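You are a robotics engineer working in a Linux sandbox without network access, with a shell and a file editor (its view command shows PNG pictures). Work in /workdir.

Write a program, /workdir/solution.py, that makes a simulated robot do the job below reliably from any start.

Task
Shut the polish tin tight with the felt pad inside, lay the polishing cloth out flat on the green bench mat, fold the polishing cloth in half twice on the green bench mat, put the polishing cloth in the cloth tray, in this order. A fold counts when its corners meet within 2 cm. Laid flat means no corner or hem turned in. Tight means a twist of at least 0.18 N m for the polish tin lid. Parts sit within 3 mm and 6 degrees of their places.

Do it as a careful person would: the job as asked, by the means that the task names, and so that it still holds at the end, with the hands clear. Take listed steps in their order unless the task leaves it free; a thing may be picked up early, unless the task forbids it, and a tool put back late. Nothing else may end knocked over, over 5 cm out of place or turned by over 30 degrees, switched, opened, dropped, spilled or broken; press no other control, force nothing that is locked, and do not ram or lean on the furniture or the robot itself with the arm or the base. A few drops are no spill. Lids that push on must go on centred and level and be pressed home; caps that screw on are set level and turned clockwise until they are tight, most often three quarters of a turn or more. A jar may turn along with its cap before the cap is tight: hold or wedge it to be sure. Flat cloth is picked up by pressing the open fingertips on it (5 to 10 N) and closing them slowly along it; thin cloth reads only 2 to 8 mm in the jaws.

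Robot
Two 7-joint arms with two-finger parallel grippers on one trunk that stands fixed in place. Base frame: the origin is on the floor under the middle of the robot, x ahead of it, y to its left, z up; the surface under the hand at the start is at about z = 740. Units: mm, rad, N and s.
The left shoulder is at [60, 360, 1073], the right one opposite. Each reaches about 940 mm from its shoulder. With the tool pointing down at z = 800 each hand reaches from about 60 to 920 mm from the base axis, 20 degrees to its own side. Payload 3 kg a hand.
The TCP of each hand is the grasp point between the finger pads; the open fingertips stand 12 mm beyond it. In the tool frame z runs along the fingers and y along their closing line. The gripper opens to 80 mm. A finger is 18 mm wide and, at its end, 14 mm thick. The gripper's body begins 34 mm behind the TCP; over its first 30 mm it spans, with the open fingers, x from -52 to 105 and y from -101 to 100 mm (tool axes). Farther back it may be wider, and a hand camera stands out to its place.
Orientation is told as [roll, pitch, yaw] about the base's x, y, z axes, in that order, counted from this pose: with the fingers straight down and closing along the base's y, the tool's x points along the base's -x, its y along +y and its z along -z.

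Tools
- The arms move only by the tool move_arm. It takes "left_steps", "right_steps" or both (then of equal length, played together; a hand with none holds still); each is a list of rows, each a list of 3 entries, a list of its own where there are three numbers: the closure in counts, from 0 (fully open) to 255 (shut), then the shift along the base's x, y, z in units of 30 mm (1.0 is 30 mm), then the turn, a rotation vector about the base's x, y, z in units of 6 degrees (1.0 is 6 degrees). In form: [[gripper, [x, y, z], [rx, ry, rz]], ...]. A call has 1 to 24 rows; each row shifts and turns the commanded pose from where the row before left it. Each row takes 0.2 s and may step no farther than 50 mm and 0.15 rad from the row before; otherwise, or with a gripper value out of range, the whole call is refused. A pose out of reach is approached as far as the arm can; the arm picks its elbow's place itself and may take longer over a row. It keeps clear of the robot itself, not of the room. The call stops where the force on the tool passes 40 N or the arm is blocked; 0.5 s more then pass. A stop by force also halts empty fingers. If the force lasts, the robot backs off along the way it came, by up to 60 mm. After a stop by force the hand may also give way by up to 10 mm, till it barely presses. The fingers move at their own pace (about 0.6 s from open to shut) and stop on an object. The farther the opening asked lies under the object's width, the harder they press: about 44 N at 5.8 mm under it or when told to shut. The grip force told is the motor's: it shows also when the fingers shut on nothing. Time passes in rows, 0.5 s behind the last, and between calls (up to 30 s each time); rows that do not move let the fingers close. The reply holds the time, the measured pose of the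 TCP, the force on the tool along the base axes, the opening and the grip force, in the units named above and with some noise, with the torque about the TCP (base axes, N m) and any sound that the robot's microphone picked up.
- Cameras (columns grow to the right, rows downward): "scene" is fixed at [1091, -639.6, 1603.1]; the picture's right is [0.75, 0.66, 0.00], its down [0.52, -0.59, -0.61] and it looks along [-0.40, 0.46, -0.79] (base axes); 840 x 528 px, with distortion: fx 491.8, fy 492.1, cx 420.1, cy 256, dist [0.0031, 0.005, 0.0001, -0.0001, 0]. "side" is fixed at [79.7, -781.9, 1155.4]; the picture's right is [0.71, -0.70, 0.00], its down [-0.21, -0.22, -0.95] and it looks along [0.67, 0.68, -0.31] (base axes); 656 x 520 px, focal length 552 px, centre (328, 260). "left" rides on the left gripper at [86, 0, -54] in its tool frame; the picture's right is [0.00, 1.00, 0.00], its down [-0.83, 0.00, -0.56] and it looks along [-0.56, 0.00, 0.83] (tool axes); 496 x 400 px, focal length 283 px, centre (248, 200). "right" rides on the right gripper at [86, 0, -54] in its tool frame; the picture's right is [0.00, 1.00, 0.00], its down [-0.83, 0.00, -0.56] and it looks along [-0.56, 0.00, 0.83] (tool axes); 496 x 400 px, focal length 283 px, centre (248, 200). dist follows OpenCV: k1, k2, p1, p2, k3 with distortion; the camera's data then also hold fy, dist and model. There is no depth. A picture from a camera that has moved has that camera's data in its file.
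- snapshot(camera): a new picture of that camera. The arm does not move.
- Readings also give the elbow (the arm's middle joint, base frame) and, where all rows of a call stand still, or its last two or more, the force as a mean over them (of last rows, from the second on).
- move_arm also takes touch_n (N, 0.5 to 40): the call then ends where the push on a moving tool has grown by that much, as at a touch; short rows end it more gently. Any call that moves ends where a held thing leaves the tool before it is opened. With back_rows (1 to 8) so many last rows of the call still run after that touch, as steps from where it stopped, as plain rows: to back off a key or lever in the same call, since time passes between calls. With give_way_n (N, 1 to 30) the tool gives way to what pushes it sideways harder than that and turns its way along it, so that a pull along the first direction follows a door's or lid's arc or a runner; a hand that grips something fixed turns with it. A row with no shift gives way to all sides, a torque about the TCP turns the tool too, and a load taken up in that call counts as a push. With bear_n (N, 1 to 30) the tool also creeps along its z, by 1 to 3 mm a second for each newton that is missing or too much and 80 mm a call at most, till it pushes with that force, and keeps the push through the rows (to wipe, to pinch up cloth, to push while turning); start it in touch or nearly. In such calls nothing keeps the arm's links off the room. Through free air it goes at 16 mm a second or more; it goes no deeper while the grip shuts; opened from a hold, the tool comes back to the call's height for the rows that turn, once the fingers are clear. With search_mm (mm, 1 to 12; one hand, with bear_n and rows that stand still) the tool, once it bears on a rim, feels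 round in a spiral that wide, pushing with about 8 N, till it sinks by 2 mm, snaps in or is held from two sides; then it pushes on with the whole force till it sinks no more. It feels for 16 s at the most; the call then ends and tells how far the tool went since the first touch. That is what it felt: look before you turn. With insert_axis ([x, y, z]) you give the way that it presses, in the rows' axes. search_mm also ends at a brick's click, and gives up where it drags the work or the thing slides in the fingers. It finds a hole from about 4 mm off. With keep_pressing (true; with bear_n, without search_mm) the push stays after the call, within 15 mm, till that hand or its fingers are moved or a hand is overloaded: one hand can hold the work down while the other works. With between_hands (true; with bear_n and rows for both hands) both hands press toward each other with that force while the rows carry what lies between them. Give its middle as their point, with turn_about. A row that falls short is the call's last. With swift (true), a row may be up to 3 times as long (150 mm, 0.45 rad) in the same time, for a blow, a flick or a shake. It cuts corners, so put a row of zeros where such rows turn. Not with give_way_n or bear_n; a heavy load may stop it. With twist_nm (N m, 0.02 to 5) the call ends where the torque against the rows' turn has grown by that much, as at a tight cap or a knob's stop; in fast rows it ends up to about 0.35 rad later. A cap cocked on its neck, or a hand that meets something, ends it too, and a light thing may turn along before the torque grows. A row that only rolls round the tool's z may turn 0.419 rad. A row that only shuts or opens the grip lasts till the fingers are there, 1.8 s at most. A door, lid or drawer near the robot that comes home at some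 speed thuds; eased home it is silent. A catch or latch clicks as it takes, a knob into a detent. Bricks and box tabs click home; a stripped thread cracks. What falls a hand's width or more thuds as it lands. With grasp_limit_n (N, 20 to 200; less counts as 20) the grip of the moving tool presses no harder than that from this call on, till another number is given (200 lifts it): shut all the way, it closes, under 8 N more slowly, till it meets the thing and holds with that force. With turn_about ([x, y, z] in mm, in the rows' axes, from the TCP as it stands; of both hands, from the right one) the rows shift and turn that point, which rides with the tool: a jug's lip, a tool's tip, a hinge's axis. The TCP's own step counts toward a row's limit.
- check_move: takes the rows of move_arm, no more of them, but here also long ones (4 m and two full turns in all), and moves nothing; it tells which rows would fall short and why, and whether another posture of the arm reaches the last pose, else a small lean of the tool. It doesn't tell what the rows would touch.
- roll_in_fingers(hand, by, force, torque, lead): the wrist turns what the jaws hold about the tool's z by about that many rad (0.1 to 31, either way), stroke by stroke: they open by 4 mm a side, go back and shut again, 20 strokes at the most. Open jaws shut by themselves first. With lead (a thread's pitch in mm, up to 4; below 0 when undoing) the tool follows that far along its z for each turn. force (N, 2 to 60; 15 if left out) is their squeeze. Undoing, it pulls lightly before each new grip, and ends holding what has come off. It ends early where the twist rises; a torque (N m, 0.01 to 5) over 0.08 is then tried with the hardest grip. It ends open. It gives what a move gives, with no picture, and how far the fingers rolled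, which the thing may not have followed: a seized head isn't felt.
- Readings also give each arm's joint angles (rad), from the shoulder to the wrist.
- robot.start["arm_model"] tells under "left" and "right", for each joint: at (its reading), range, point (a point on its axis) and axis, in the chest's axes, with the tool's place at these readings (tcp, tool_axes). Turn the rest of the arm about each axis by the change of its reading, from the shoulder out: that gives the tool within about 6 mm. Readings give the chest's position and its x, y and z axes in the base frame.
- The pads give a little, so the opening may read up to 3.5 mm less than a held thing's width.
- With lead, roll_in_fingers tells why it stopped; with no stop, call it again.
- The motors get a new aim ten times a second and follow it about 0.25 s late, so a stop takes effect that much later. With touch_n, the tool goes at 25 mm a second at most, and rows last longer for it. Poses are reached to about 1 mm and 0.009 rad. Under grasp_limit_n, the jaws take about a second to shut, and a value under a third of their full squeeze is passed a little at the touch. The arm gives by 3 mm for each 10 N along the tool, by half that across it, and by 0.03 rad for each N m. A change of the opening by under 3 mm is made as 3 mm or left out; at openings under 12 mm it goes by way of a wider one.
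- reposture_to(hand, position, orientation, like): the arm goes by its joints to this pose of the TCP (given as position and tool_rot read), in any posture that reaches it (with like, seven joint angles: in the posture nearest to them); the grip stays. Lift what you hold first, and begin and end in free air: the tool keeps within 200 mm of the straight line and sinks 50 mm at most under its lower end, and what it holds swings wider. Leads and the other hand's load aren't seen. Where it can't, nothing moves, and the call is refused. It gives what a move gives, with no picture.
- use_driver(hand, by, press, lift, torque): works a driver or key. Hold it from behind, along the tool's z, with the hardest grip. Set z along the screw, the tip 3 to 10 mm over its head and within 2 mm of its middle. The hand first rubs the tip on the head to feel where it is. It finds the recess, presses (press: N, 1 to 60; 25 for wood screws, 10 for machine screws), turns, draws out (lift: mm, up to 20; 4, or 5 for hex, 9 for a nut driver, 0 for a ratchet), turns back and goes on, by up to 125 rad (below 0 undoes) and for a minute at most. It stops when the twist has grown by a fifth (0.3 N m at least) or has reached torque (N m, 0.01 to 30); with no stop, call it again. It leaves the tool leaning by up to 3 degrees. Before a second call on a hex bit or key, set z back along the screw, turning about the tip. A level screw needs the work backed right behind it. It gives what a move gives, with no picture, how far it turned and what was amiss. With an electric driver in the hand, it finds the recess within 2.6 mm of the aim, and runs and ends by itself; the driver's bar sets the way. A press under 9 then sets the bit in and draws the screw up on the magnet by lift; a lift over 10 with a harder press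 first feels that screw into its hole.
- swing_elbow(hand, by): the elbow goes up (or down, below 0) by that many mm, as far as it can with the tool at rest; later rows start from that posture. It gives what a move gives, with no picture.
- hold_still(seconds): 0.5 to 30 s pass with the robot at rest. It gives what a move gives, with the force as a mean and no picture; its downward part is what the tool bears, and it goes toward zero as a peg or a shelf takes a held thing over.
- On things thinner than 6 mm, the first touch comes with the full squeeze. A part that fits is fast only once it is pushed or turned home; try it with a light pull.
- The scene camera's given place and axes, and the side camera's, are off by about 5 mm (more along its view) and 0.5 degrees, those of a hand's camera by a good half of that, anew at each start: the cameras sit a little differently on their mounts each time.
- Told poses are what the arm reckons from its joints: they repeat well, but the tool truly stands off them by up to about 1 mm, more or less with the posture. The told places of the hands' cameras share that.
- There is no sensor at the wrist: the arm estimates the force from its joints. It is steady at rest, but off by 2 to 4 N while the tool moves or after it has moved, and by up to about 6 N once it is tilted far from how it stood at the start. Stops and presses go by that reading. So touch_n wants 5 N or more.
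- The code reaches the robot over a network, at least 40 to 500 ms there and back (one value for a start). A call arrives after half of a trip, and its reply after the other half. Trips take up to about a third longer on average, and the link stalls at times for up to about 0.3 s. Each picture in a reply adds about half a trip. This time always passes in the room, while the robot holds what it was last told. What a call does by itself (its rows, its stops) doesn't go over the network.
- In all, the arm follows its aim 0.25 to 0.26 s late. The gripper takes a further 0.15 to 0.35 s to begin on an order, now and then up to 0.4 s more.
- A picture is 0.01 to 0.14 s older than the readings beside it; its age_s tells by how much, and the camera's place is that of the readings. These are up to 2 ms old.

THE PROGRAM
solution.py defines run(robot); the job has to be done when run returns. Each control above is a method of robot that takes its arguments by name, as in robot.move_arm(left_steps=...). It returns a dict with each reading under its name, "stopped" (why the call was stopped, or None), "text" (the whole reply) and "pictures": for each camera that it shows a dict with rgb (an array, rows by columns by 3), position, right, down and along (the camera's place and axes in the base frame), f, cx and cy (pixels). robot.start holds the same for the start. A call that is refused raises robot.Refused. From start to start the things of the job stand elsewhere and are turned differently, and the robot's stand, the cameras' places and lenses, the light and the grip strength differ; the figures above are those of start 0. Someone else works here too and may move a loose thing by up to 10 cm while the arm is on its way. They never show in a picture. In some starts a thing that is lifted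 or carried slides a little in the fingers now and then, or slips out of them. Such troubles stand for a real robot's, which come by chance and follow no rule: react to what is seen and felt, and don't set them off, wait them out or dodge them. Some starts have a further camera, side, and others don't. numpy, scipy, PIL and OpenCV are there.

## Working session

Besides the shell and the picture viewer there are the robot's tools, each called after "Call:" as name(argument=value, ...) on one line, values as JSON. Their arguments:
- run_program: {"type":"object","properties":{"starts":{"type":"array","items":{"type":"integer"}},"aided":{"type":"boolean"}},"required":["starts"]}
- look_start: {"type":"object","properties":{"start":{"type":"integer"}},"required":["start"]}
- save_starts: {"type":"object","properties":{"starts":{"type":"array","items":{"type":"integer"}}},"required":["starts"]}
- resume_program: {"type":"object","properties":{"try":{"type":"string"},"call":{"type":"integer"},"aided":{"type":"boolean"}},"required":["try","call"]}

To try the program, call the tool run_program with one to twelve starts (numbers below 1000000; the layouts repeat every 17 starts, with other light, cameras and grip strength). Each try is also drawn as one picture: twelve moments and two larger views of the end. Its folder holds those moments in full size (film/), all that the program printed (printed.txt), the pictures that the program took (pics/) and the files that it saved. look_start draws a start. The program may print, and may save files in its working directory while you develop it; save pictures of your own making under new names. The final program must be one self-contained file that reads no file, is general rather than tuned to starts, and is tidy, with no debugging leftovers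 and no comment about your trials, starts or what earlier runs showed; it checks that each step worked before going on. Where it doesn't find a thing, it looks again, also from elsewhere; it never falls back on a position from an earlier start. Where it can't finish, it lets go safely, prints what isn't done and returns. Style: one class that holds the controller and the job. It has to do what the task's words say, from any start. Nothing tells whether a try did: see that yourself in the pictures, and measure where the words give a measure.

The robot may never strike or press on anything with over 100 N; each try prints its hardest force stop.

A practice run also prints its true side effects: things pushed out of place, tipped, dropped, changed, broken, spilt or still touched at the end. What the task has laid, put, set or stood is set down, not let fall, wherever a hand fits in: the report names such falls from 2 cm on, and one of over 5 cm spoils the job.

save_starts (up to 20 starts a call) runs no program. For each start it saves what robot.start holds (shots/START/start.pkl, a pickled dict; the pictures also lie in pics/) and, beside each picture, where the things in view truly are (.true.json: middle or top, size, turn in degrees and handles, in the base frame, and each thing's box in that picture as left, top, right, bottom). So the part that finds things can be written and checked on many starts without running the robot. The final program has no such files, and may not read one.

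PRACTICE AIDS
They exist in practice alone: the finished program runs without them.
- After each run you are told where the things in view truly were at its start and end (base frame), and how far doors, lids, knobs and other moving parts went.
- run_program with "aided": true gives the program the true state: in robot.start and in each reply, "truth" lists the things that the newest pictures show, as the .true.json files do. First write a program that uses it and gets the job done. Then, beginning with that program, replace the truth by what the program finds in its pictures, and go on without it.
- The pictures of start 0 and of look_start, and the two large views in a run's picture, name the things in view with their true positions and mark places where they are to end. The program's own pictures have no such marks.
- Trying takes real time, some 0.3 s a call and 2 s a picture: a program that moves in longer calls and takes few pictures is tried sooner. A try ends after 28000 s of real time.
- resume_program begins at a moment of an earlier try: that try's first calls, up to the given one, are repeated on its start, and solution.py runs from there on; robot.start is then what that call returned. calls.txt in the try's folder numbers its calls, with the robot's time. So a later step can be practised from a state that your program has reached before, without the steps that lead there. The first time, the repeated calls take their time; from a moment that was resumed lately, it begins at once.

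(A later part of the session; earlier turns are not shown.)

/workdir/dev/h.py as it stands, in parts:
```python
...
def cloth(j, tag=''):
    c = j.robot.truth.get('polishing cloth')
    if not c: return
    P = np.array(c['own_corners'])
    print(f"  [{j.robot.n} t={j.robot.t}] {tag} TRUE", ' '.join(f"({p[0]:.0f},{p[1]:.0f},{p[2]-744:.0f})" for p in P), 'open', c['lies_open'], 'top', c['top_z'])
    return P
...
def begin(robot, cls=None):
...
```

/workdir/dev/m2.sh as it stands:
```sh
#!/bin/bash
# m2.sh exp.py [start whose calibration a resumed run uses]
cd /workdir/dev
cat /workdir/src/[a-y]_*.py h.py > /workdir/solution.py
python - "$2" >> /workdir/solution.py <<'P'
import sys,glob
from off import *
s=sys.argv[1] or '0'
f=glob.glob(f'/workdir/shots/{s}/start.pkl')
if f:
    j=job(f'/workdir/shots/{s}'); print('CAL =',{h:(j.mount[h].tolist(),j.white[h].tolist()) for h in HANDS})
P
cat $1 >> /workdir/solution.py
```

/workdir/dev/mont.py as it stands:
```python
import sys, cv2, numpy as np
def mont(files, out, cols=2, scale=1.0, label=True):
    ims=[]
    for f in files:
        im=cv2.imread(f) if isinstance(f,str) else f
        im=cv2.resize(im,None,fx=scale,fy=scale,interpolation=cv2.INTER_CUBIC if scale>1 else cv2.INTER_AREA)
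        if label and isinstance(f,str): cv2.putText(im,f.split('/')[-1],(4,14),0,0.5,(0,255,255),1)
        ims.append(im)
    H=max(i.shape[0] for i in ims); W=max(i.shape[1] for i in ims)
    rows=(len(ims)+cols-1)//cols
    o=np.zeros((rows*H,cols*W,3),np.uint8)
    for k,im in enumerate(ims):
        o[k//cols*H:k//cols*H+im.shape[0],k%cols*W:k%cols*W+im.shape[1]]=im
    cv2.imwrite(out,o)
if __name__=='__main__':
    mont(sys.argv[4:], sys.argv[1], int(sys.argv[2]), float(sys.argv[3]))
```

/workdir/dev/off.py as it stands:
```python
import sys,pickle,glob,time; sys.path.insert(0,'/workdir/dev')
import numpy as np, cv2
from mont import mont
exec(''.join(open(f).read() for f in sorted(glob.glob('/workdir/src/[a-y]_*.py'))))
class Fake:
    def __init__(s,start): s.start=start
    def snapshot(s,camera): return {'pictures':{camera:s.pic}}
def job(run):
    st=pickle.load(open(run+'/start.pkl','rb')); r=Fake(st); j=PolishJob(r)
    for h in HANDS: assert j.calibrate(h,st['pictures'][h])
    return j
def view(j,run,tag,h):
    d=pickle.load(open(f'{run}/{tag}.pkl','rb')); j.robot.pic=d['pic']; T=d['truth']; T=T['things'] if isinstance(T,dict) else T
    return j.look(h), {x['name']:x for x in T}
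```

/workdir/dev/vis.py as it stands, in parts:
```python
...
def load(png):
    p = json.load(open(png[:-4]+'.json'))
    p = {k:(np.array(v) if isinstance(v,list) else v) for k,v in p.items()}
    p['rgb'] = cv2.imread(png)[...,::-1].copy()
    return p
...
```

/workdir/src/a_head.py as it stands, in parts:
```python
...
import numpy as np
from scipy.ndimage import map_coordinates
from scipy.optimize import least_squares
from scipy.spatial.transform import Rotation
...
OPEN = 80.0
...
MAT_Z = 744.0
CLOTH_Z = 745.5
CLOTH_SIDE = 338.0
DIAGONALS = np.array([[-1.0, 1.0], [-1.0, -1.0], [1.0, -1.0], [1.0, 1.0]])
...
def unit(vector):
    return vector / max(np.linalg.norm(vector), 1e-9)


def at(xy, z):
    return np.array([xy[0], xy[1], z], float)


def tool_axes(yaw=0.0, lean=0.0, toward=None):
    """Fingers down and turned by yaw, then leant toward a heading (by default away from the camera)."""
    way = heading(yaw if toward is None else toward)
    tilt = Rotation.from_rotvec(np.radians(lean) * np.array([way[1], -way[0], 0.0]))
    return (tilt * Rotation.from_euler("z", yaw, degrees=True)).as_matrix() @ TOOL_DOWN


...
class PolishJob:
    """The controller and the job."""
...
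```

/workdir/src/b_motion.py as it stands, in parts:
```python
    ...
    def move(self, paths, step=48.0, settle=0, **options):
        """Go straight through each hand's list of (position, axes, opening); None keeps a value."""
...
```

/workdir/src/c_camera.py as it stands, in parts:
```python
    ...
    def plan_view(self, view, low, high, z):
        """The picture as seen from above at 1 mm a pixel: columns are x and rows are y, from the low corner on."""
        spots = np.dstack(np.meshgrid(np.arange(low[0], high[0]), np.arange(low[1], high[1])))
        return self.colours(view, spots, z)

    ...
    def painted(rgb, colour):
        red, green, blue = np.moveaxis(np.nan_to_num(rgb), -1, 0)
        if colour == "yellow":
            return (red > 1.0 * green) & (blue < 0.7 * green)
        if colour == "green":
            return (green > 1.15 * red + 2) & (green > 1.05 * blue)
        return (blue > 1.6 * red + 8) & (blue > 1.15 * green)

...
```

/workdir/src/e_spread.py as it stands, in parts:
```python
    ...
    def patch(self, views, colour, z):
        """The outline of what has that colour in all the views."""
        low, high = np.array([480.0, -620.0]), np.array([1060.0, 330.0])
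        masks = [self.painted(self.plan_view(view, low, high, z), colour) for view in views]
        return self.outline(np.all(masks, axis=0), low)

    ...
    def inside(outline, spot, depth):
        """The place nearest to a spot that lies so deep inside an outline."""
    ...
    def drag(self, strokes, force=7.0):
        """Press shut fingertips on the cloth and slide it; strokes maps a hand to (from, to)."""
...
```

Call:
run_program(starts=[0,1,2,3,4,5], aided=true)

```text
start 0: the program ran to its end; ended at 17 s after 9 calls; force stops 0; side effects: none; picture: runs/054_start0/film.png
truly, at the start (base frame, mm): polish tin middle [675.0, 250.0, 760.0], turned -78.0 degrees; felt pad middle [795.0, 379.0, 746.0], turned -65.0 degrees; polish tin lid middle [816.0, 239.0, 746.0], turned -101.0 degrees; polishing cloth middle [765.0, -29.0, 759.0], its own corners [[660.0, 30.0, 745.0], [696.0, -147.0, 745.0], [853.0, -97.0, 745.0], [822.0, 87.0, 745.0]], 33% lying open; green bench mat top [765.0, -50.0, 744.0], turned -90.0 degrees; cloth tray top [765.0, -415.0, 744.0], turned -90.0 degrees; cloth tray middle [765.0, -415.0, 755.0], turned -90.0 degrees
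truly, at the end (base frame, mm): polish tin middle [675.0, 250.0, 760.0], turned -78.0 degrees; felt pad middle [795.0, 379.0, 746.0], turned -65.0 degrees; polish tin lid middle [816.0, 239.0, 746.0], turned -101.0 degrees; polishing cloth middle [764.0, -35.0, 758.0], its own corners [[660.0, 30.0, 745.0], [695.0, -243.0, 745.0], [854.0, -97.0, 745.0], [830.0, 163.0, 745.0]], 51% lying open; green bench mat top [765.0, -50.0, 744.0], turned -90.0 degrees; cloth tray top [765.0, -415.0, 744.0], turned -90.0 degrees
  [2 t=3.2]  TRUE (660,30,1) (696,-147,1) (853,-97,1) (822,87,1) open 0.33 top 794.0
mat [ 556. -274.] [981. 169.]
[821.  87.] [ 727. -158.]
[820.  75.] [ 728. -148.]
  [9 t=17.3]  TRUE (660,30,1) (695,-243,1) (854,-97,1) (830,163,1) open 0.51 top 794.0

start 1: the program ran to its end; ended at 19 s after 9 calls; force stops 0; side effects: none; picture: runs/054_start1/film.png
truly, at the start (base frame, mm): polish tin middle [687.0, 235.0, 760.0], turned -112.0 degrees; felt pad middle [807.0, 321.0, 746.0], turned -122.0 degrees; polish tin lid middle [805.0, 237.0, 746.0], turned -76.0 degrees; polishing cloth middle [765.0, -29.0, 759.0], its own corners [[660.0, 30.0, 745.0], [696.0, -147.0, 745.0], [853.0, -96.0, 745.0], [822.0, 88.0, 745.0]], 33% lying open; green bench mat top [765.0, -50.0, 744.0], turned -90.0 degrees; cloth tray top [765.0, -415.0, 744.0], turned -90.0 degrees
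truly, at the end (base frame, mm): polish tin middle [687.0, 235.0, 760.0], turned -112.0 degrees; felt pad middle [807.0, 321.0, 746.0], turned -122.0 degrees; polish tin lid middle [805.0, 237.0, 746.0], turned -76.0 degrees; polishing cloth middle [765.0, -40.0, 758.0], its own corners [[660.0, 30.0, 745.0], [693.0, -246.0, 745.0], [853.0, -96.0, 745.0], [829.0, 159.0, 745.0]], 50% lying open; green bench mat top [765.0, -50.0, 744.0], turned -90.0 degrees; cloth tray top [765.0, -415.0, 744.0], turned -90.0 degrees
  [2 t=3.7]  TRUE (660,30,1) (696,-147,1) (853,-96,1) (822,88,1) open 0.33 top 794.0
mat [ 554. -269.] [975. 173.]
[818.  91.] [ 723. -154.]
[816.  78.] [ 727. -145.]
  [9 t=19.2]  TRUE (660,30,1) (693,-246,1) (853,-96,1) (829,159,1) open 0.5 top 794.0

start 2: the program ran to its end; ended at 19 s after 9 calls; force stops 0; side effects: none; picture: runs/054_start2/film.png
truly, at the start (base frame, mm): polish tin middle [633.0, 241.0, 760.0], turned -107.0 degrees; felt pad middle [719.0, 248.0, 746.0], turned -114.0 degrees; polish tin lid middle [827.0, 230.0, 746.0], turned -102.0 degrees; polishing cloth middle [765.0, -29.0, 759.0], its own corners [[660.0, 30.0, 745.0], [696.0, -147.0, 745.0], [853.0, -96.0, 745.0], [822.0, 88.0, 745.0]], 33% lying open; green bench mat top [765.0, -50.0, 744.0], turned -90.0 degrees; cloth tray top [765.0, -415.0, 744.0], turned -90.0 degrees; cloth tray middle [765.0, -415.0, 755.0], turned -90.0 degrees
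truly, at the end (base frame, mm): polish tin middle [633.0, 241.0, 760.0], turned -107.0 degrees; felt pad middle [719.0, 248.0, 746.0], turned -114.0 degrees; polish tin lid middle [827.0, 230.0, 746.0], turned -102.0 degrees; polishing cloth middle [765.0, -40.0, 759.0], its own corners [[660.0, 30.0, 745.0], [695.0, -249.0, 745.0], [853.0, -96.0, 745.0], [829.0, 157.0, 745.0]], 50% lying open; green bench mat top [765.0, -50.0, 744.0], turned -90.0 degrees; cloth tray top [765.0, -415.0, 744.0], turned -90.0 degrees
  [2 t=3.2]  TRUE (660,30,1) (696,-147,1) (853,-96,1) (822,88,1) open 0.33 top 794.0
mat [ 554. -269.] [975. 172.]
[817.  90.] [ 725. -154.]
[816.  78.] [ 725. -144.]
  [9 t=18.5]  TRUE (660,30,1) (695,-249,1) (853,-96,1) (829,157,1) open 0.5 top 794.0

start 3: the program ran to its end; ended at 18 s after 9 calls; force stops 0; side effects: none; picture: runs/054_start3/film.png
truly, at the start (base frame, mm): polish tin middle [674.0, 214.0, 760.0], turned -89.0 degrees; felt pad middle [747.0, 285.0, 746.0], turned -83.0 degrees; polish tin lid middle [827.0, 219.0, 746.0], turned -91.0 degrees; polishing cloth middle [765.0, -29.0, 759.0], its own corners [[660.0, 30.0, 745.0], [696.0, -147.0, 745.0], [853.0, -96.0, 745.0], [822.0, 88.0, 745.0]], 33% lying open; green bench mat top [765.0, -50.0, 744.0], turned -90.0 degrees; cloth tray top [765.0, -415.0, 744.0], turned -90.0 degrees; cloth tray middle [765.0, -415.0, 755.0], turned -90.0 degrees
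truly, at the end (base frame, mm): polish tin middle [674.0, 214.0, 760.0], turned -89.0 degrees; felt pad middle [747.0, 285.0, 746.0], turned -83.0 degrees; polish tin lid middle [827.0, 219.0, 746.0], turned -91.0 degrees; polishing cloth middle [764.0, -39.0, 759.0], its own corners [[660.0, 30.0, 745.0], [696.0, -248.0, 745.0], [854.0, -96.0, 745.0], [830.0, 158.0, 745.0]], 51% lying open; green bench mat top [765.0, -50.0, 744.0], turned -90.0 degrees; cloth tray top [765.0, -415.0, 744.0], turned -90.0 degrees
  [2 t=3.7]  TRUE (660,30,1) (696,-147,1) (853,-96,1) (822,88,1) open 0.33 top 794.0
mat [ 555. -270.] [977. 172.]
[817.  89.] [ 726. -155.]
[817.  78.] [ 726. -145.]
  [9 t=18.3]  TRUE (660,30,1) (696,-248,1) (854,-96,1) (830,158,1) open 0.51 top 795.0

start 4: the program ran to its end; ended at 16 s after 9 calls; force stops 0; side effects: none; picture: runs/054_start4/film.png
truly, at the start (base frame, mm): polish tin middle [658.0, 248.0, 760.0], turned -102.0 degrees; felt pad middle [732.0, 352.0, 746.0], turned -63.0 degrees; polish tin lid middle [756.0, 230.0, 746.0], turned -118.0 degrees; polishing cloth middle [765.0, -29.0, 759.0], its own corners [[660.0, 30.0, 745.0], [696.0, -147.0, 745.0], [853.0, -96.0, 745.0], [822.0, 88.0, 745.0]], 33% lying open; green bench mat top [765.0, -50.0, 744.0], turned -90.0 degrees; cloth tray top [765.0, -415.0, 744.0], turned -90.0 degrees; cloth tray middle [765.0, -415.0, 755.0], turned -90.0 degrees
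truly, at the end (base frame, mm): polish tin middle [658.0, 248.0, 760.0], turned -102.0 degrees; felt pad middle [732.0, 352.0, 746.0], turned -63.0 degrees; polish tin lid middle [756.0, 230.0, 746.0], turned -118.0 degrees; polishing cloth middle [763.0, -41.0, 758.0], its own corners [[660.0, 30.0, 745.0], [694.0, -250.0, 745.0], [854.0, -96.0, 745.0], [830.0, 161.0, 745.0]], 53% lying open; green bench mat top [765.0, -50.0, 744.0], turned -90.0 degrees; cloth tray top [765.0, -415.0, 744.0], turned -90.0 degrees
  [2 t=2.6]  TRUE (660,30,1) (696,-147,1) (853,-96,1) (822,88,1) open 0.33 top 794.0
mat [ 556. -270.] [979. 172.]
[818.  89.] [ 729. -156.]
[818.  77.] [ 729. -146.]
  [9 t=15.5]  TRUE (660,30,1) (694,-250,1) (854,-96,1) (830,161,1) open 0.53 top 795.0

start 5: the program ran to its end; ended at 21 s after 9 calls; force stops 0; side effects: none; picture: runs/054_start5/film.png
truly, at the start (base frame, mm): polish tin middle [634.0, 258.0, 760.0], turned -80.0 degrees; felt pad middle [857.0, 350.0, 746.0], turned -60.0 degrees; polish tin lid middle [848.0, 232.0, 746.0], turned -92.0 degrees; polishing cloth middle [765.0, -29.0, 759.0], its own corners [[660.0, 30.0, 745.0], [696.0, -147.0, 745.0], [853.0, -96.0, 745.0], [822.0, 88.0, 745.0]], 33% lying open; green bench mat top [765.0, -50.0, 744.0], turned -90.0 degrees; cloth tray top [765.0, -415.0, 744.0], turned -90.0 degrees; cloth tray middle [765.0, -415.0, 755.0], turned -90.0 degrees
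truly, at the end (base frame, mm): polish tin middle [634.0, 258.0, 760.0], turned -80.0 degrees; felt pad middle [857.0, 350.0, 746.0], turned -60.0 degrees; polish tin lid middle [848.0, 232.0, 746.0], turned -92.0 degrees; polishing cloth middle [763.0, -40.0, 759.0], its own corners [[660.0, 30.0, 745.0], [693.0, -248.0, 745.0], [853.0, -96.0, 745.0], [829.0, 159.0, 745.0]], 52% lying open; green bench mat top [765.0, -50.0, 744.0], turned -90.0 degrees; cloth tray top [765.0, -415.0, 744.0], turned -90.0 degrees
  [2 t=2.4]  TRUE (660,30,1) (696,-147,1) (853,-96,1) (822,88,1) open 0.33 top 794.0
mat [ 555. -270.] [977. 171.]
[818.  88.] [ 726. -156.]
[818.  77.] [ 726. -146.]
  [9 t=20.2]  TRUE (660,30,1) (693,-248,1) (853,-96,1) (829,159,1) open 0.52 top 796.0
```

```bash
cd /workdir/dev; cat > show.py <<'E'
from off import *
def plan(j,v,low=(540,-290),high=(990,190),z=745.5):
    return np.nan_to_num(j.plan_view(v,np.array(low,float),np.array(high,float),z)).clip(0,255).astype(np.uint8)[...,::-1].copy()
def flip(im): return im.transpose(1,0,2)[::-1,::-1].copy()
J=PolishJob.__new__(PolishJob)
E
python - <<'E'
from show import *
ims=[]
for s in range(6):
    v,v2,T=pickle.load(open(f'/workdir/runs/054_start{s}/views.pkl','rb'))
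    o=J.patch([v,v2],'yellow',CLOTH_Z); low=np.array([620,-280])
    for w in (v,v2):
        im=plan(J,w,low,(930,190)); cv2.polylines(im,[(o-low).astype(np.int32)],True,(0,0,255),1)
        for p in T['polishing cloth']['own_corners']: cv2.circle(im,tuple((np.array(p[:2])-low).astype(int).tolist()),3,(255,0,0),1)
        ims.append(flip(im))
mont(ims,'../v/m.png',4,0.85)
E
cat ../runs/054_start0/printed.txt
```

```text
  [2 t=3.2]  TRUE (660,30,1) (696,-147,1) (853,-97,1) (822,87,1) open 0.33 top 794.0
mat [ 556. -274.] [981. 169.]
[821.  87.] [ 727. -158.]
[820.  75.] [ 728. -148.]
  [9 t=17.3]  TRUE (660,30,1) (695,-243,1) (854,-97,1) (830,163,1) open 0.51 top 794.0
```

View /workdir/v/m.png

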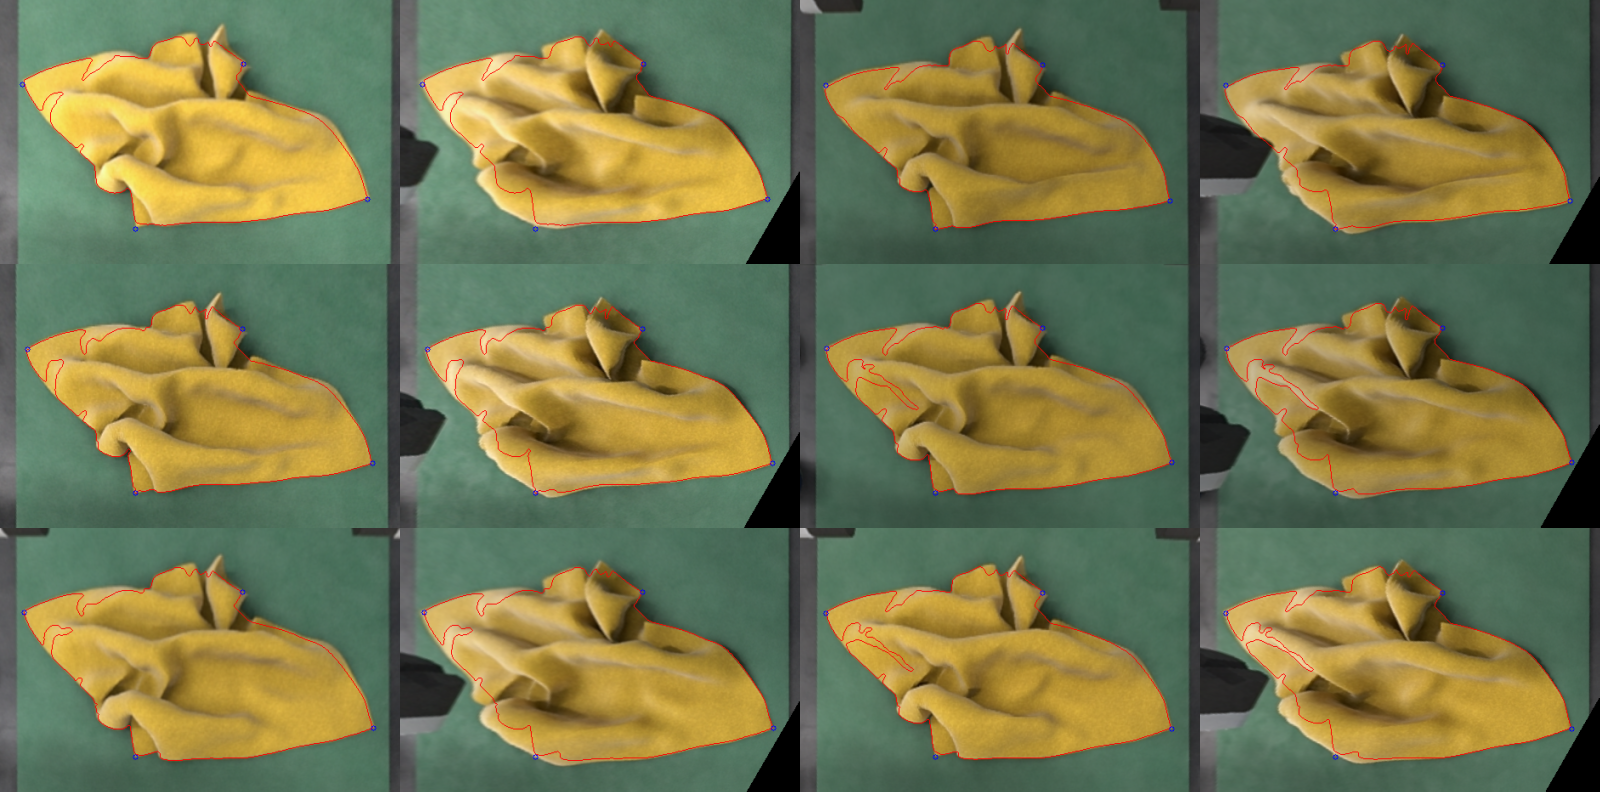

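```bash
cd /workdir/src; python - <<'E'
s=open('c_camera.py').read()
s=s.replace("(red > 1.0 * green) & (blue < 0.7 * green)","(red > 1.02 * green) & (blue < 0.85 * green)")
open('c_camera.py','w').write(s)
E
cat >> e_spread.py <<'E'
    @staticmethod
    def tips(outline):
        """The points where an outline bulges to a sharp tip."""
        back, ahead = np.roll(outline, 9, axis=0) - outline, np.roll(outline, -9, axis=0) - outline
        winding = np.sign(cv2.contourArea(outline, True))
        angles = np.degrees(np.arctan2(winding * (ahead[:, 0] * back[:, 1] - ahead[:, 1] * back[:, 0]),
                                       (ahead * back).sum(1))) % 360.0
        sharpest = angles <= minimum_filter1d(angles, 19, mode="wrap")
        found = []
        for index in np.flatnonzero(sharpest & (angles < 130.0)):
            if all(np.linalg.norm(outline[index] - other) > 10.0 for other in found):
                found.append(outline[index] - 1.5 * unit(back[index] + ahead[index]))
        return np.array(found, float).reshape(-1, 2)

    def corners(self, outline, places):
        """For each place, the tip of the outline that belongs there."""
        tips = self.tips(outline)
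        if len(tips) < len(places):
            tips = np.vstack([tips, outline[np.linalg.norm(outline - places[:, None], axis=2).argmin(1)]])
        return tips[linear_sum_assignment(np.linalg.norm(places[:, None] - tips, axis=2) ** 2)[1]]

    @staticmethod
    def hem_dent(outline, first, second, outward):
        """The point where the hem between two corner places stays farthest short of them, and by how much."""
        share = (outline - first) @ (second - first) / np.sum((second - first) ** 2)
        short = (first - outline) @ outward
        hem = np.flatnonzero((np.abs(share - 0.5) < 0.38) & (short < CLOTH_SIDE / 3))
        if not len(hem):
            return (first + second) / 2, 0.0
        hem = hem[short[hem] > short[hem].max() - 1.5]
        deepest = hem[np.abs(share[hem] - np.median(share[hem])).argmin()]
        return outline[deepest].astype(float), short[deepest]

    def spreading_strokes(self, outline, places):
        """The drags that bring the cloth nearer to lying flat with its corners at the places; none if it does."""
        if cv2.contourArea(outline) < 0.45 * CLOTH_SIDE ** 2:
            strokes = {}
            for hand, side, edge in (("left", 1, self.mat[1]), ("right", -1, self.mat[0])):
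                start = self.inside(outline, outline[(side * outline[:, 1]).argmax()], 10.0)
                strokes[hand] = (start, np.array([start[0], edge[1] - side * 22.0]))
            return strokes
        corners = self.corners(outline, places)
        misses = np.linalg.norm(places - corners, axis=1)
        if misses.max() > 7.0:
            strokes = {}
            for index in (misses.argmax(), (misses.argmax() + 2) % 4):
                start = self.inside(outline, corners[index], 8.0 if misses[index] > 60.0 else 14.0)
                if all(np.linalg.norm(start - other) > 300.0 for other, _ in strokes.values()):
                    hand = "left" if DIAGONALS[index, 1] > 0 else "right"
                    strokes[hand] = (start, start + places[index] - corners[index])
            return strokes
        for hems in ((("left", 3), ("right", 1)), (("right", 0),)):
            strokes, worst = {}, 0.0
            for hand, index in hems:
                outward = (DIAGONALS[index] + DIAGONALS[(index + 1) % 4]) / 2
                spot, short = self.hem_dent(outline, places[index], places[(index + 1) % 4], outward)
                start = self.inside(outline, spot, 14.0)
                strokes[hand], worst = (start, start + outward * max(short, 0.0)), max(worst, short)
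            if worst > 7.0:
                return strokes
        return {}

    def lay_flat(self):
        middle = self.mat.mean(0)
        half = CLOTH_SIDE / 2
        centre = np.array([self.mat[0, 0] + half + 18.0,
                           np.clip(0.0, self.mat[0, 1] + half + 32.0, self.mat[1, 1] - half - 32.0)])
        places = centre + DIAGONALS * half
        for _ in range(12):
            views = [self.view_from_above(middle)]
            outline = self.patch(views, "yellow", CLOTH_Z)
            if 0.45 < cv2.contourArea(outline) / CLOTH_SIDE ** 2 < 0.75:
                self.move({"right": [(at(middle - [0, 150], 980.0), tool_axes(60), OPEN)]}, settle=1)
                views.append(self.look("right"))
                outline = self.patch(views, "yellow", CLOTH_Z)
            strokes = self.spreading_strokes(outline, places)
            if not strokes:
                return
            self.drag(strokes)

E
sed -i 's/from scipy.ndimage import map_coordinates/from scipy.ndimage import map_coordinates, minimum_filter1d/; s/from scipy.optimize import least_squares/from scipy.optimize import least_squares, linear_sum_assignment/' a_head.py
cd ../dev; cat >> h.py <<'E'
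_log = open('log.txt', 'w'); say = print
def print(*a, **k): say(*a, file=_log, flush=True)
def top(j, v, z=CLOTH_Z, low=(540,-290), high=(990,190)):
    im = np.nan_to_num(j.plan_view(v, np.array(low,float), np.array(high,float), z)).clip(0,255).astype(np.uint8)[...,::-1].copy()
    return im, np.array(low)
def px(p, low): return tuple(np.round(np.array(p[:2])-low).astype(int).tolist())
def dump(j, im, name):
    im = im.transpose(1,0,2)[::-1,::-1].copy(); cv2.putText(im, f'{name} c{j.robot.n}', (4,14), 0, 0.5, (0,255,255), 1)
    cv2.imwrite(f'd{j.robot.n:03d}_{name}.png', im)
class Dev(PolishJob):
    def look(s, h):
        s.v = super().look(h); return s.v
    def view_from_above(s, spot):
        s.va = super().view_from_above(spot); return s.va
    def spreading_strokes(s, o, places):
        st = super().spreading_strokes(o, places); P = cloth(s, 'spread'); c = s.corners(o, places)
        print('     cover %.3f' % (cv2.contourArea(o)/CLOTH_SIDE**2), 'seen-true', (c-P[:,:2]).ravel() if P is not None else c.ravel(), {h[0]: np.r_[a,b-a] for h,(a,b) in st.items()})
        im, low = top(s, s.va)
        for p in c: cv2.circle(im, px(p,low), 3, (255,0,0), 1)
        for p in places: cv2.circle(im, px(p,low), 2, (255,255,255), -1)
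        for a,b in st.values(): cv2.arrowedLine(im, px(a,low), px(b,low), (0,0,255), 2)
        dump(s, im, 'spread'); return st
E
cat > dm.py <<'E'
import sys,glob
from mont import mont
# dm.py cols scale glob...
F=[f for g in sys.argv[3:] for f in sorted(glob.glob('/workdir/runs/'+g))]
mont(F,'/workdir/v/m.png',int(sys.argv[1]),float(sys.argv[2]),label=False)
E
cat > e46.py <<'E'
def run(robot):
    j = begin(robot, Dev)
    m=j.patch([j.view_from_above(np.array([765,-50.]))],'green',MAT_Z); j.mat=np.array([m.min(0),m.max(0)],float)
    j.lay_flat()
E
./m2.sh e46.py
```

```text
(no output)
```

Call:
run_program(starts=[0,1,2], aided=true)

```text
start 0: the program ran to its end; ended at 126 s after 68 calls; force stops 0; side effects: none; picture: runs/055_start0/film.png
truly, at the start (base frame, mm): polish tin middle [675.0, 250.0, 760.0], turned -78.0 degrees; felt pad middle [795.0, 379.0, 746.0], turned -65.0 degrees; polish tin lid middle [816.0, 239.0, 746.0], turned -101.0 degrees; polishing cloth middle [765.0, -29.0, 759.0], its own corners [[660.0, 30.0, 745.0], [696.0, -147.0, 745.0], [853.0, -97.0, 745.0], [822.0, 87.0, 745.0]], 33% lying open; green bench mat top [765.0, -50.0, 744.0], turned -90.0 degrees; cloth tray top [765.0, -415.0, 744.0], turned -90.0 degrees; cloth tray middle [765.0, -415.0, 755.0], turned -90.0 degrees
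truly, at the end (base frame, mm): polish tin middle [675.0, 250.0, 760.0], turned -78.0 degrees; felt pad middle [795.0, 379.0, 746.0], turned -65.0 degrees; polish tin lid middle [816.0, 239.0, 746.0], turned -101.0 degrees; polishing cloth middle [744.0, -33.0, 748.0], its own corners [[575.0, 139.0, 745.0], [575.0, -197.0, 745.0], [909.0, -194.0, 745.0], [899.0, 137.0, 745.0]], 93% lying open; green bench mat top [765.0, -50.0, 744.0], turned -90.0 degrees; cloth tray top [765.0, -415.0, 744.0], turned -90.0 degrees; cloth tray middle [765.0, -415.0, 755.0], turned -90.0 degrees

start 1: the program ran to its end; ended at 132 s after 68 calls; force stops 0; side effects: none; picture: runs/055_start1/film.png
truly, at the start (base frame, mm): polish tin middle [687.0, 235.0, 760.0], turned -112.0 degrees; felt pad middle [807.0, 321.0, 746.0], turned -122.0 degrees; polish tin lid middle [805.0, 237.0, 746.0], turned -76.0 degrees; polishing cloth middle [765.0, -29.0, 759.0], its own corners [[660.0, 30.0, 745.0], [696.0, -147.0, 745.0], [853.0, -96.0, 745.0], [822.0, 88.0, 745.0]], 33% lying open; green bench mat top [765.0, -50.0, 744.0], turned -90.0 degrees; cloth tray top [765.0, -415.0, 744.0], turned -90.0 degrees
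truly, at the end (base frame, mm): polish tin middle [687.0, 235.0, 760.0], turned -112.0 degrees; felt pad middle [807.0, 321.0, 746.0], turned -122.0 degrees; polish tin lid middle [805.0, 237.0, 746.0], turned -76.0 degrees; polishing cloth middle [748.0, -29.0, 746.0], its own corners [[575.0, 142.0, 745.0], [578.0, -194.0, 745.0], [912.0, -192.0, 745.0], [906.0, 138.0, 745.0]], 96% lying open; green bench mat top [765.0, -50.0, 744.0], turned -90.0 degrees; cloth tray top [765.0, -415.0, 744.0], turned -90.0 degrees; cloth tray middle [765.0, -415.0, 755.0], turned -90.0 degrees

start 2: the program ran to its end; ended at 123 s after 68 calls; force stops 0; side effects: none; picture: runs/055_start2/film.png
truly, at the start (base frame, mm): polish tin middle [633.0, 241.0, 760.0], turned -107.0 degrees; felt pad middle [719.0, 248.0, 746.0], turned -114.0 degrees; polish tin lid middle [827.0, 230.0, 746.0], turned -102.0 degrees; polishing cloth middle [765.0, -29.0, 759.0], its own corners [[660.0, 30.0, 745.0], [696.0, -147.0, 745.0], [853.0, -96.0, 745.0], [822.0, 88.0, 745.0]], 33% lying open; green bench mat top [765.0, -50.0, 744.0], turned -90.0 degrees; cloth tray top [765.0, -415.0, 744.0], turned -90.0 degrees; cloth tray middle [765.0, -415.0, 755.0], turned -90.0 degrees
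truly, at the end (base frame, mm): polish tin middle [633.0, 241.0, 760.0], turned -107.0 degrees; felt pad middle [719.0, 248.0, 746.0], turned -114.0 degrees; polish tin lid middle [827.0, 230.0, 746.0], turned -102.0 degrees; polishing cloth middle [745.0, -31.0, 746.0], its own corners [[572.0, 142.0, 745.0], [574.0, -197.0, 745.0], [908.0, -198.0, 745.0], [908.0, 135.0, 745.0]], 98% lying open; green bench mat top [765.0, -50.0, 744.0], turned -90.0 degrees; cloth tray top [765.0, -415.0, 744.0], turned -90.0 degrees; cloth tray middle [765.0, -415.0, 755.0], turned -90.0 degrees
```

```bash
cd /workdir/dev; cat ../runs/055_start0/log.txt; grep -h -v cover ../runs/055_start[12]/log.txt;  python dm.py 4 0.85 '055_start0/d*.png'
```

```text
  [4 t=3.1] spread TRUE (660,30,1) (696,-147,1) (853,-97,1) (822,87,1) open 0.33 top 794.0
     cover 0.316 seen-true [68.9 43.5  0.7 -0.7 -1.9 -7.5  3.4  1.4] {'l': array([821.,  76.,   0.,  72.]), 'r': array([ 728., -148.,    0., -102.])}
  [11 t=17.4] spread TRUE (660,30,1) (693,-251,1) (854,-97,1) (828,155,1) open 0.52 top 794.0
     cover 0.492 seen-true [ 1.6 -2.4  0.4 -0.4  2.2 -0.5  3.3 -0.5] {'l': array([672. ,  23. , -87.6, 110.4])}
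  [18 t=32.1] spread TRUE (576,136,1) (641,-199,1) (854,-97,1) (828,155,1) open 0.64 top 785.0
     cover 0.616 seen-true [ 1.7 -0.2  2.2 -0.3  0.2 -0.5  3.3 -0.5] {'r': array([ 854. ,  -87. ,   57.8, -102.5]), 'l': array([595. , 124. ,  -3.7,   2.2])}
  [20] stop=None ('l', [594.9, 125.4, 758.1], [2.3, -2.6, 7.7], 0.0) ('r', [910.8, -179.6, 761.1], [-0.5, 4.4, 7.9], 0.0) right hand out of reach, approached as far as the arm can: row 20 (row 20: the arm is stretched; short by 0.0 mm and 0.0 rad)
  [25 t=46.0] spread TRUE (576,136,1) (641,-199,1) (909,-183,1) (843,143,1) open 0.74 top 781.0
     cover 0.703 seen-true [ 2.7 -0.2  2.2 -0.3  3.7 -0.3  3.5  0.4] {'r': array([ 649. , -190. ,  -69.2,   -0.7]), 'l': array([843. , 133. ,  65.5,  -5.4])}
  [27] stop=None ('l', [898.0, 127.7, 760.7], [-2.5, 1.0, 6.7], 0.0) ('r', [589.4, -190.5, 758.2], [4.0, 0.9, 7.2], 0.0) left hand out of reach, approached as far as the arm can: row 14 (row 14: the arm is stretched; short by 6.0 mm and 0.0 rad)
  [30 t=55.6] spread TRUE (578,138,1) (584,-198,1) (909,-184,1) (893,139,1) open 0.88 top 776.0
     cover 0.868 seen-true [ 1.8 -1.1  2.1 -2.2  2.8 -2.2  4.8 -0.8] {'l': array([887. , 123. ,  14.2,  -0.2]), 'r': array([ 598. , -185. ,  -12.1,    0.2])}
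  [32] stop=None ('l', [896.4, 121.3, 760.6], [-4.7, -0.9, 7.3], 0.0) ('r', [593.4, -184.8, 758.5], [1.6, 0.1, 3.5], 0.0) left hand out of reach, approached as far as the arm can: row 7 (row 7: the arm is stretched; short by 1.0 mm and 0.0 rad)
  [35 t=64.5] spread TRUE (578,138,1) (580,-198,1) (910,-184,1) (896,138,1) open 0.89 top 774.0
     cover 0.880 seen-true [ 1.8 -1.1  2.1 -2.2  2.8 -3.2  2.8  0.3] {'l': array([888. , 122. ,  13.2,  -0.3]), 'r': array([ 595. , -185. ,   -8.1,    0.2])}
  [37] stop=None ('l', [896.4, 122.2, 760.6], [-4.7, 1.1, 5.5], 0.0) ('r', [587.6, -183.7, 758.3], [2.4, 1.2, 3.7], 0.0) left hand out of reach, approached as far as the arm can: row 8 (row 8: the arm is stretched; short by 7.0 mm and 0.0 rad)
  [40 t=74.1] spread TRUE (578,139,1) (575,-197,1) (913,-183,1) (897,138,1) open 0.91 top 773.0
     cover 0.893 seen-true [ 1.8 -1.1  1.  -1.1  3.1 -1.   2.8 -0.8] {'r': array([ 903. , -172. ,   -4.1,  -16. ]), 'l': array([595. , 126. ,  -5.8,   0.1])}
  [45 t=83.1] spread TRUE (575,139,1) (575,-197,1) (909,-194,1) (897,138,1) open 0.92 top 770.0
     cover 0.903 seen-true [ 1.8 -0.1  1.  -1.1  0.8 -3.2  3.8 -0.8] {'l': array([890. , 122. ,  11.2,   0.8]), 'r': array([ 589. , -184. ,   -2. ,   -1.9])}
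  [47] stop=None ('l', [895.4, 120.3, 760.7], [-3.9, 0.5, 7.6], 0.0) ('r', [588.6, -184.1, 758.2], [-2.2, 1.8, 9.3], 0.0) left hand out of reach, approached as far as the arm can: row 7 (row 7: the arm is stretched; short by 3.0 mm and 0.0 rad)
  [50 t=92.1] spread TRUE (575,139,1) (575,-197,1) (909,-194,1) (898,138,1) open 0.92 top 770.0
     cover 0.905 seen-true [ 1.8 -2.2  1.  -2.1  1.9 -4.2  3.8 -1.8] {'l': array([891. , 121. ,  10.2,   1.8]), 'r': array([ 589. , -185. ,   -2. ,   -0.9])}
  [52] stop=None ('l', [895.8, 120.4, 760.7], [-1.2, -1.0, 4.7], 0.0) ('r', [588.0, -185.8, 758.6], [2.7, 2.2, 4.4], 0.0) left hand out of reach, approached as far as the arm can: row 7 (row 7: the arm is stretched; short by 2.0 mm and 0.0 rad)
  [55 t=101.1] spread TRUE (575,139,1) (575,-197,1) (909,-194,1) (898,137,1) open 0.92 top 770.0
     cover 0.905 seen-true [ 2.9 -1.   2.1 -2.2  2.9 -4.2  4.9 -0.8] {'l': array([891. , 121. ,   9.1,   1.8]), 'r': array([ 589. , -185. ,   -3.1,   -0.8])}
  [57] stop=None ('l', [895.6, 120.7, 760.6], [-5.7, -0.6, 7.5], 0.0) ('r', [588.7, -185.4, 758.2], [1.7, 1.4, 10.6], 0.0) left hand out of reach, approached as far as the arm can: row 7 (row 7: the arm is stretched; short by 2.0 mm and 0.0 rad)
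  [60 t=109.8] spread TRUE (575,139,1) (575,-197,1) (909,-195,1) (899,137,1) open 0.93 top 770.0
     cover 0.906 seen-true [ 1.8 -1.1  2.1 -2.2  4.2  0.2  3.8 -0.8] {'l': array([892. , 121. ,   9.2,   1.8]), 'r': array([ 589. , -184. ,   -3.1,   -0.8])}
  [62] stop=None ('l', [895.0, 120.4, 760.8], [-2.6, 2.8, 8.4], 0.0) ('r', [588.0, -184.1, 758.3], [0.9, 0.3, 6.5], 0.0) left hand out of reach, approached as far as the arm can: row 7 (row 7: the arm is stretched; short by 4.0 mm and 0.0 rad)
  [65 t=119.4] spread TRUE (575,139,1) (575,-197,1) (909,-194,1) (899,137,1) open 0.93 top 770.0
     cover 0.907 seen-true [ 1.7 -2.2  2.1 -2.2  1.9 -4.2  3.8 -0.8] {'l': array([892. , 121. ,   9.2,   1.8]), 'r': array([ 589. , -184. ,   -3.1,   -0.8])}
  [67] stop=None ('l', [896.4, 121.4, 760.5], [-5.3, -0.4, 6.9], 0.0) ('r', [588.3, -182.7, 758.6], [0.7, 1.0, 5.3], 0.0) left hand out of reach, approached as far as the arm can: row 7 (row 7: the arm is stretched; short by 3.0 mm and 0.0 rad)
  [4 t=5.6] spread TRUE (660,30,1) (696,-147,1) (853,-96,1) (822,88,1) open 0.33 top 794.0
  [11 t=18.7] spread TRUE (660,30,1) (692,-252,1) (854,-96,1) (830,154,1) open 0.52 top 795.0
  [18 t=33.0] spread TRUE (578,137,1) (640,-198,1) (854,-96,1) (830,154,1) open 0.64 top 780.0
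  [25 t=47.1] spread TRUE (578,139,1) (638,-197,1) (906,-186,1) (847,141,1) open 0.74 top 780.0
  [27] stop=None ('l', [898.3, 131.4, 759.4], [-6.5, 0.7, 6.5], 0.0) ('r', [587.1, -187.8, 757.9], [3.1, 0.6, 7.4], 0.0) left hand out of reach, approached as far as the arm can: row 14 (row 14: the arm is stretched; short by 1.0 mm and 0.0 rad)
  [30 t=58.0] spread TRUE (579,139,1) (582,-196,1) (902,-187,1) (904,138,1) open 0.89 top 772.0
  [35 t=67.8] spread TRUE (577,139,1) (582,-196,1) (911,-193,1) (904,138,1) open 0.92 top 767.0
  [37] stop=None ('l', [896.8, 125.1, 759.4], [-3.1, -1.9, 5.9], 0.0) ('r', [590.7, -181.5, 758.0], [1.4, 1.2, 3.8], 0.0) left hand out of reach, approached as far as the arm can: row 7 (row 7: the arm is stretched; short by 2.0 mm and 0.0 rad)
  [40 t=77.8] spread TRUE (577,139,1) (579,-196,1) (911,-193,1) (905,138,1) open 0.93 top 767.0
  [42] stop=None ('l', [897.0, 124.9, 759.6], [-1.7, 0.9, 6.0], 0.0) ('r', [588.9, -180.4, 758.0], [2.7, 1.3, 5.5], 0.0) left hand out of reach, approached as far as the arm can: row 7 (row 7: the arm is stretched; short by 2.0 mm and 0.0 rad)
  [45 t=87.2] spread TRUE (577,139,1) (578,-195,1) (911,-193,1) (905,137,1) open 0.93 top 767.0
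  [47] stop=None ('l', [897.2, 125.2, 759.8], [-1.2, 1.6, 4.8], 0.0) ('r', [591.6, -180.9, 758.2], [-3.2, -1.8, 5.9], 0.0) left hand out of reach, approached as far as the arm can: row 5 (row 5: the arm is stretched; short by 0.0 mm and 0.0 rad)
  [50 t=97.0] spread TRUE (577,139,1) (578,-195,1) (911,-193,1) (905,137,1) open 0.93 top 767.0
  [55 t=107.7] spread TRUE (575,142,1) (579,-194,1) (912,-192,1) (905,137,1) open 0.96 top 761.0
  [57] stop=None ('l', [897.3, 125.3, 759.4], [-5.0, 0.6, 6.9], 0.0) ('r', [591.0, -180.4, 758.2], [2.0, 2.1, 4.2], 0.0) left hand out of reach, approached as far as the arm can: row 7 (row 7: the arm is stretched; short by 2.0 mm and 0.0 rad)
  [60 t=116.7] spread TRUE (575,142,1) (578,-194,1) (912,-192,1) (905,138,1) open 0.96 top 761.0
  [65 t=125.6] spread TRUE (575,142,1) (578,-194,1) (912,-192,1) (906,138,1) open 0.96 top 761.0
  [67] stop=None ('l', [896.5, 124.0, 759.7], [-0.1, 0.2, 3.2], 0.0) ('r', [592.3, -181.6, 758.0], [-4.8, -2.5, 8.7], 0.0) left hand out of reach, approached as far as the arm can: row 4 (row 4: the arm is stretched; short by 0.0 mm and 0.0 rad)
  [4 t=3.7] spread TRUE (660,30,1) (696,-147,1) (853,-96,1) (822,88,1) open 0.33 top 794.0
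  [11 t=16.3] spread TRUE (660,30,1) (694,-255,1) (854,-96,1) (829,155,1) open 0.52 top 794.0
  [18 t=31.1] spread TRUE (575,134,1) (641,-200,1) (854,-96,1) (829,154,1) open 0.65 top 781.0
  [25 t=44.9] spread TRUE (575,135,1) (641,-200,1) (910,-191,1) (854,136,1) open 0.75 top 780.0
  [27] stop=None ('l', [897.2, 123.9, 760.3], [-2.7, 0.2, 7.3], 0.0) ('r', [580.1, -188.4, 757.7], [4.2, 0.3, 7.0], 0.0) left hand out of reach, approached as far as the arm can: row 15 (row 15: the arm is stretched; short by 6.0 mm and 0.0 rad)
  [30 t=55.2] spread TRUE (576,138,1) (581,-199,1) (907,-191,1) (904,136,1) open 0.92 top 765.0
  [32] stop=None ('l', [896.0, 119.9, 760.3], [-1.4, -1.1, 5.7], 0.0) ('r', [590.9, -184.0, 758.2], [3.5, 0.3, 5.1], 0.0) left hand out of reach, approached as far as the arm can: row 7 (row 7: the arm is stretched; short by 2.0 mm and 0.0 rad)
  [35 t=64.1] spread TRUE (576,138,1) (579,-198,1) (907,-191,1) (904,136,1) open 0.92 top 765.0
  [40 t=72.2] spread TRUE (575,138,1) (579,-198,1) (909,-194,1) (904,136,1) open 0.93 top 764.0
  [42] stop=None ('l', [895.8, 122.0, 760.2], [-3.1, -0.8, 7.1], 0.0) ('r', [585.0, -182.6, 758.1], [3.3, 0.8, 7.0], 0.0) left hand out of reach, approached as far as the arm can: row 8 (row 8: the arm is stretched; short by 2.0 mm and 0.0 rad)
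  [45 t=80.8] spread TRUE (576,139,1) (573,-198,1) (909,-194,2) (904,136,1) open 0.94 top 764.0
  [47] stop=None ('l', [895.5, 121.5, 760.3], [-2.6, -0.4, 9.2], 0.0) ('r', [584.2, -182.8, 758.3], [2.9, 2.5, 4.2], 0.0) left hand out of reach, approached as far as the arm can: row 7 (row 7: the arm is stretched; short by 5.0 mm and 0.0 rad)
  [50 t=88.9] spread TRUE (576,139,1) (573,-198,1) (909,-194,2) (904,136,1) open 0.94 top 764.0
  [52] stop=None ('l', [895.6, 121.5, 760.4], [-1.3, -2.4, 5.8], 0.0) ('r', [583.0, -182.4, 757.9], [1.9, -0.7, 2.8], 0.0) left hand out of reach, approached as far as the arm can: row 7 (row 7: the arm is stretched; short by 4.0 mm and 0.0 rad)
  [55 t=98.3] spread TRUE (576,139,1) (573,-197,1) (909,-194,2) (905,136,1) open 0.94 top 763.0
  [60 t=108.3] spread TRUE (572,142,1) (574,-197,1) (909,-194,1) (906,136,1) open 0.97 top 762.0
  [65 t=117.8] spread TRUE (572,142,1) (574,-197,1) (909,-194,1) (908,136,1) open 0.97 top 761.0
```

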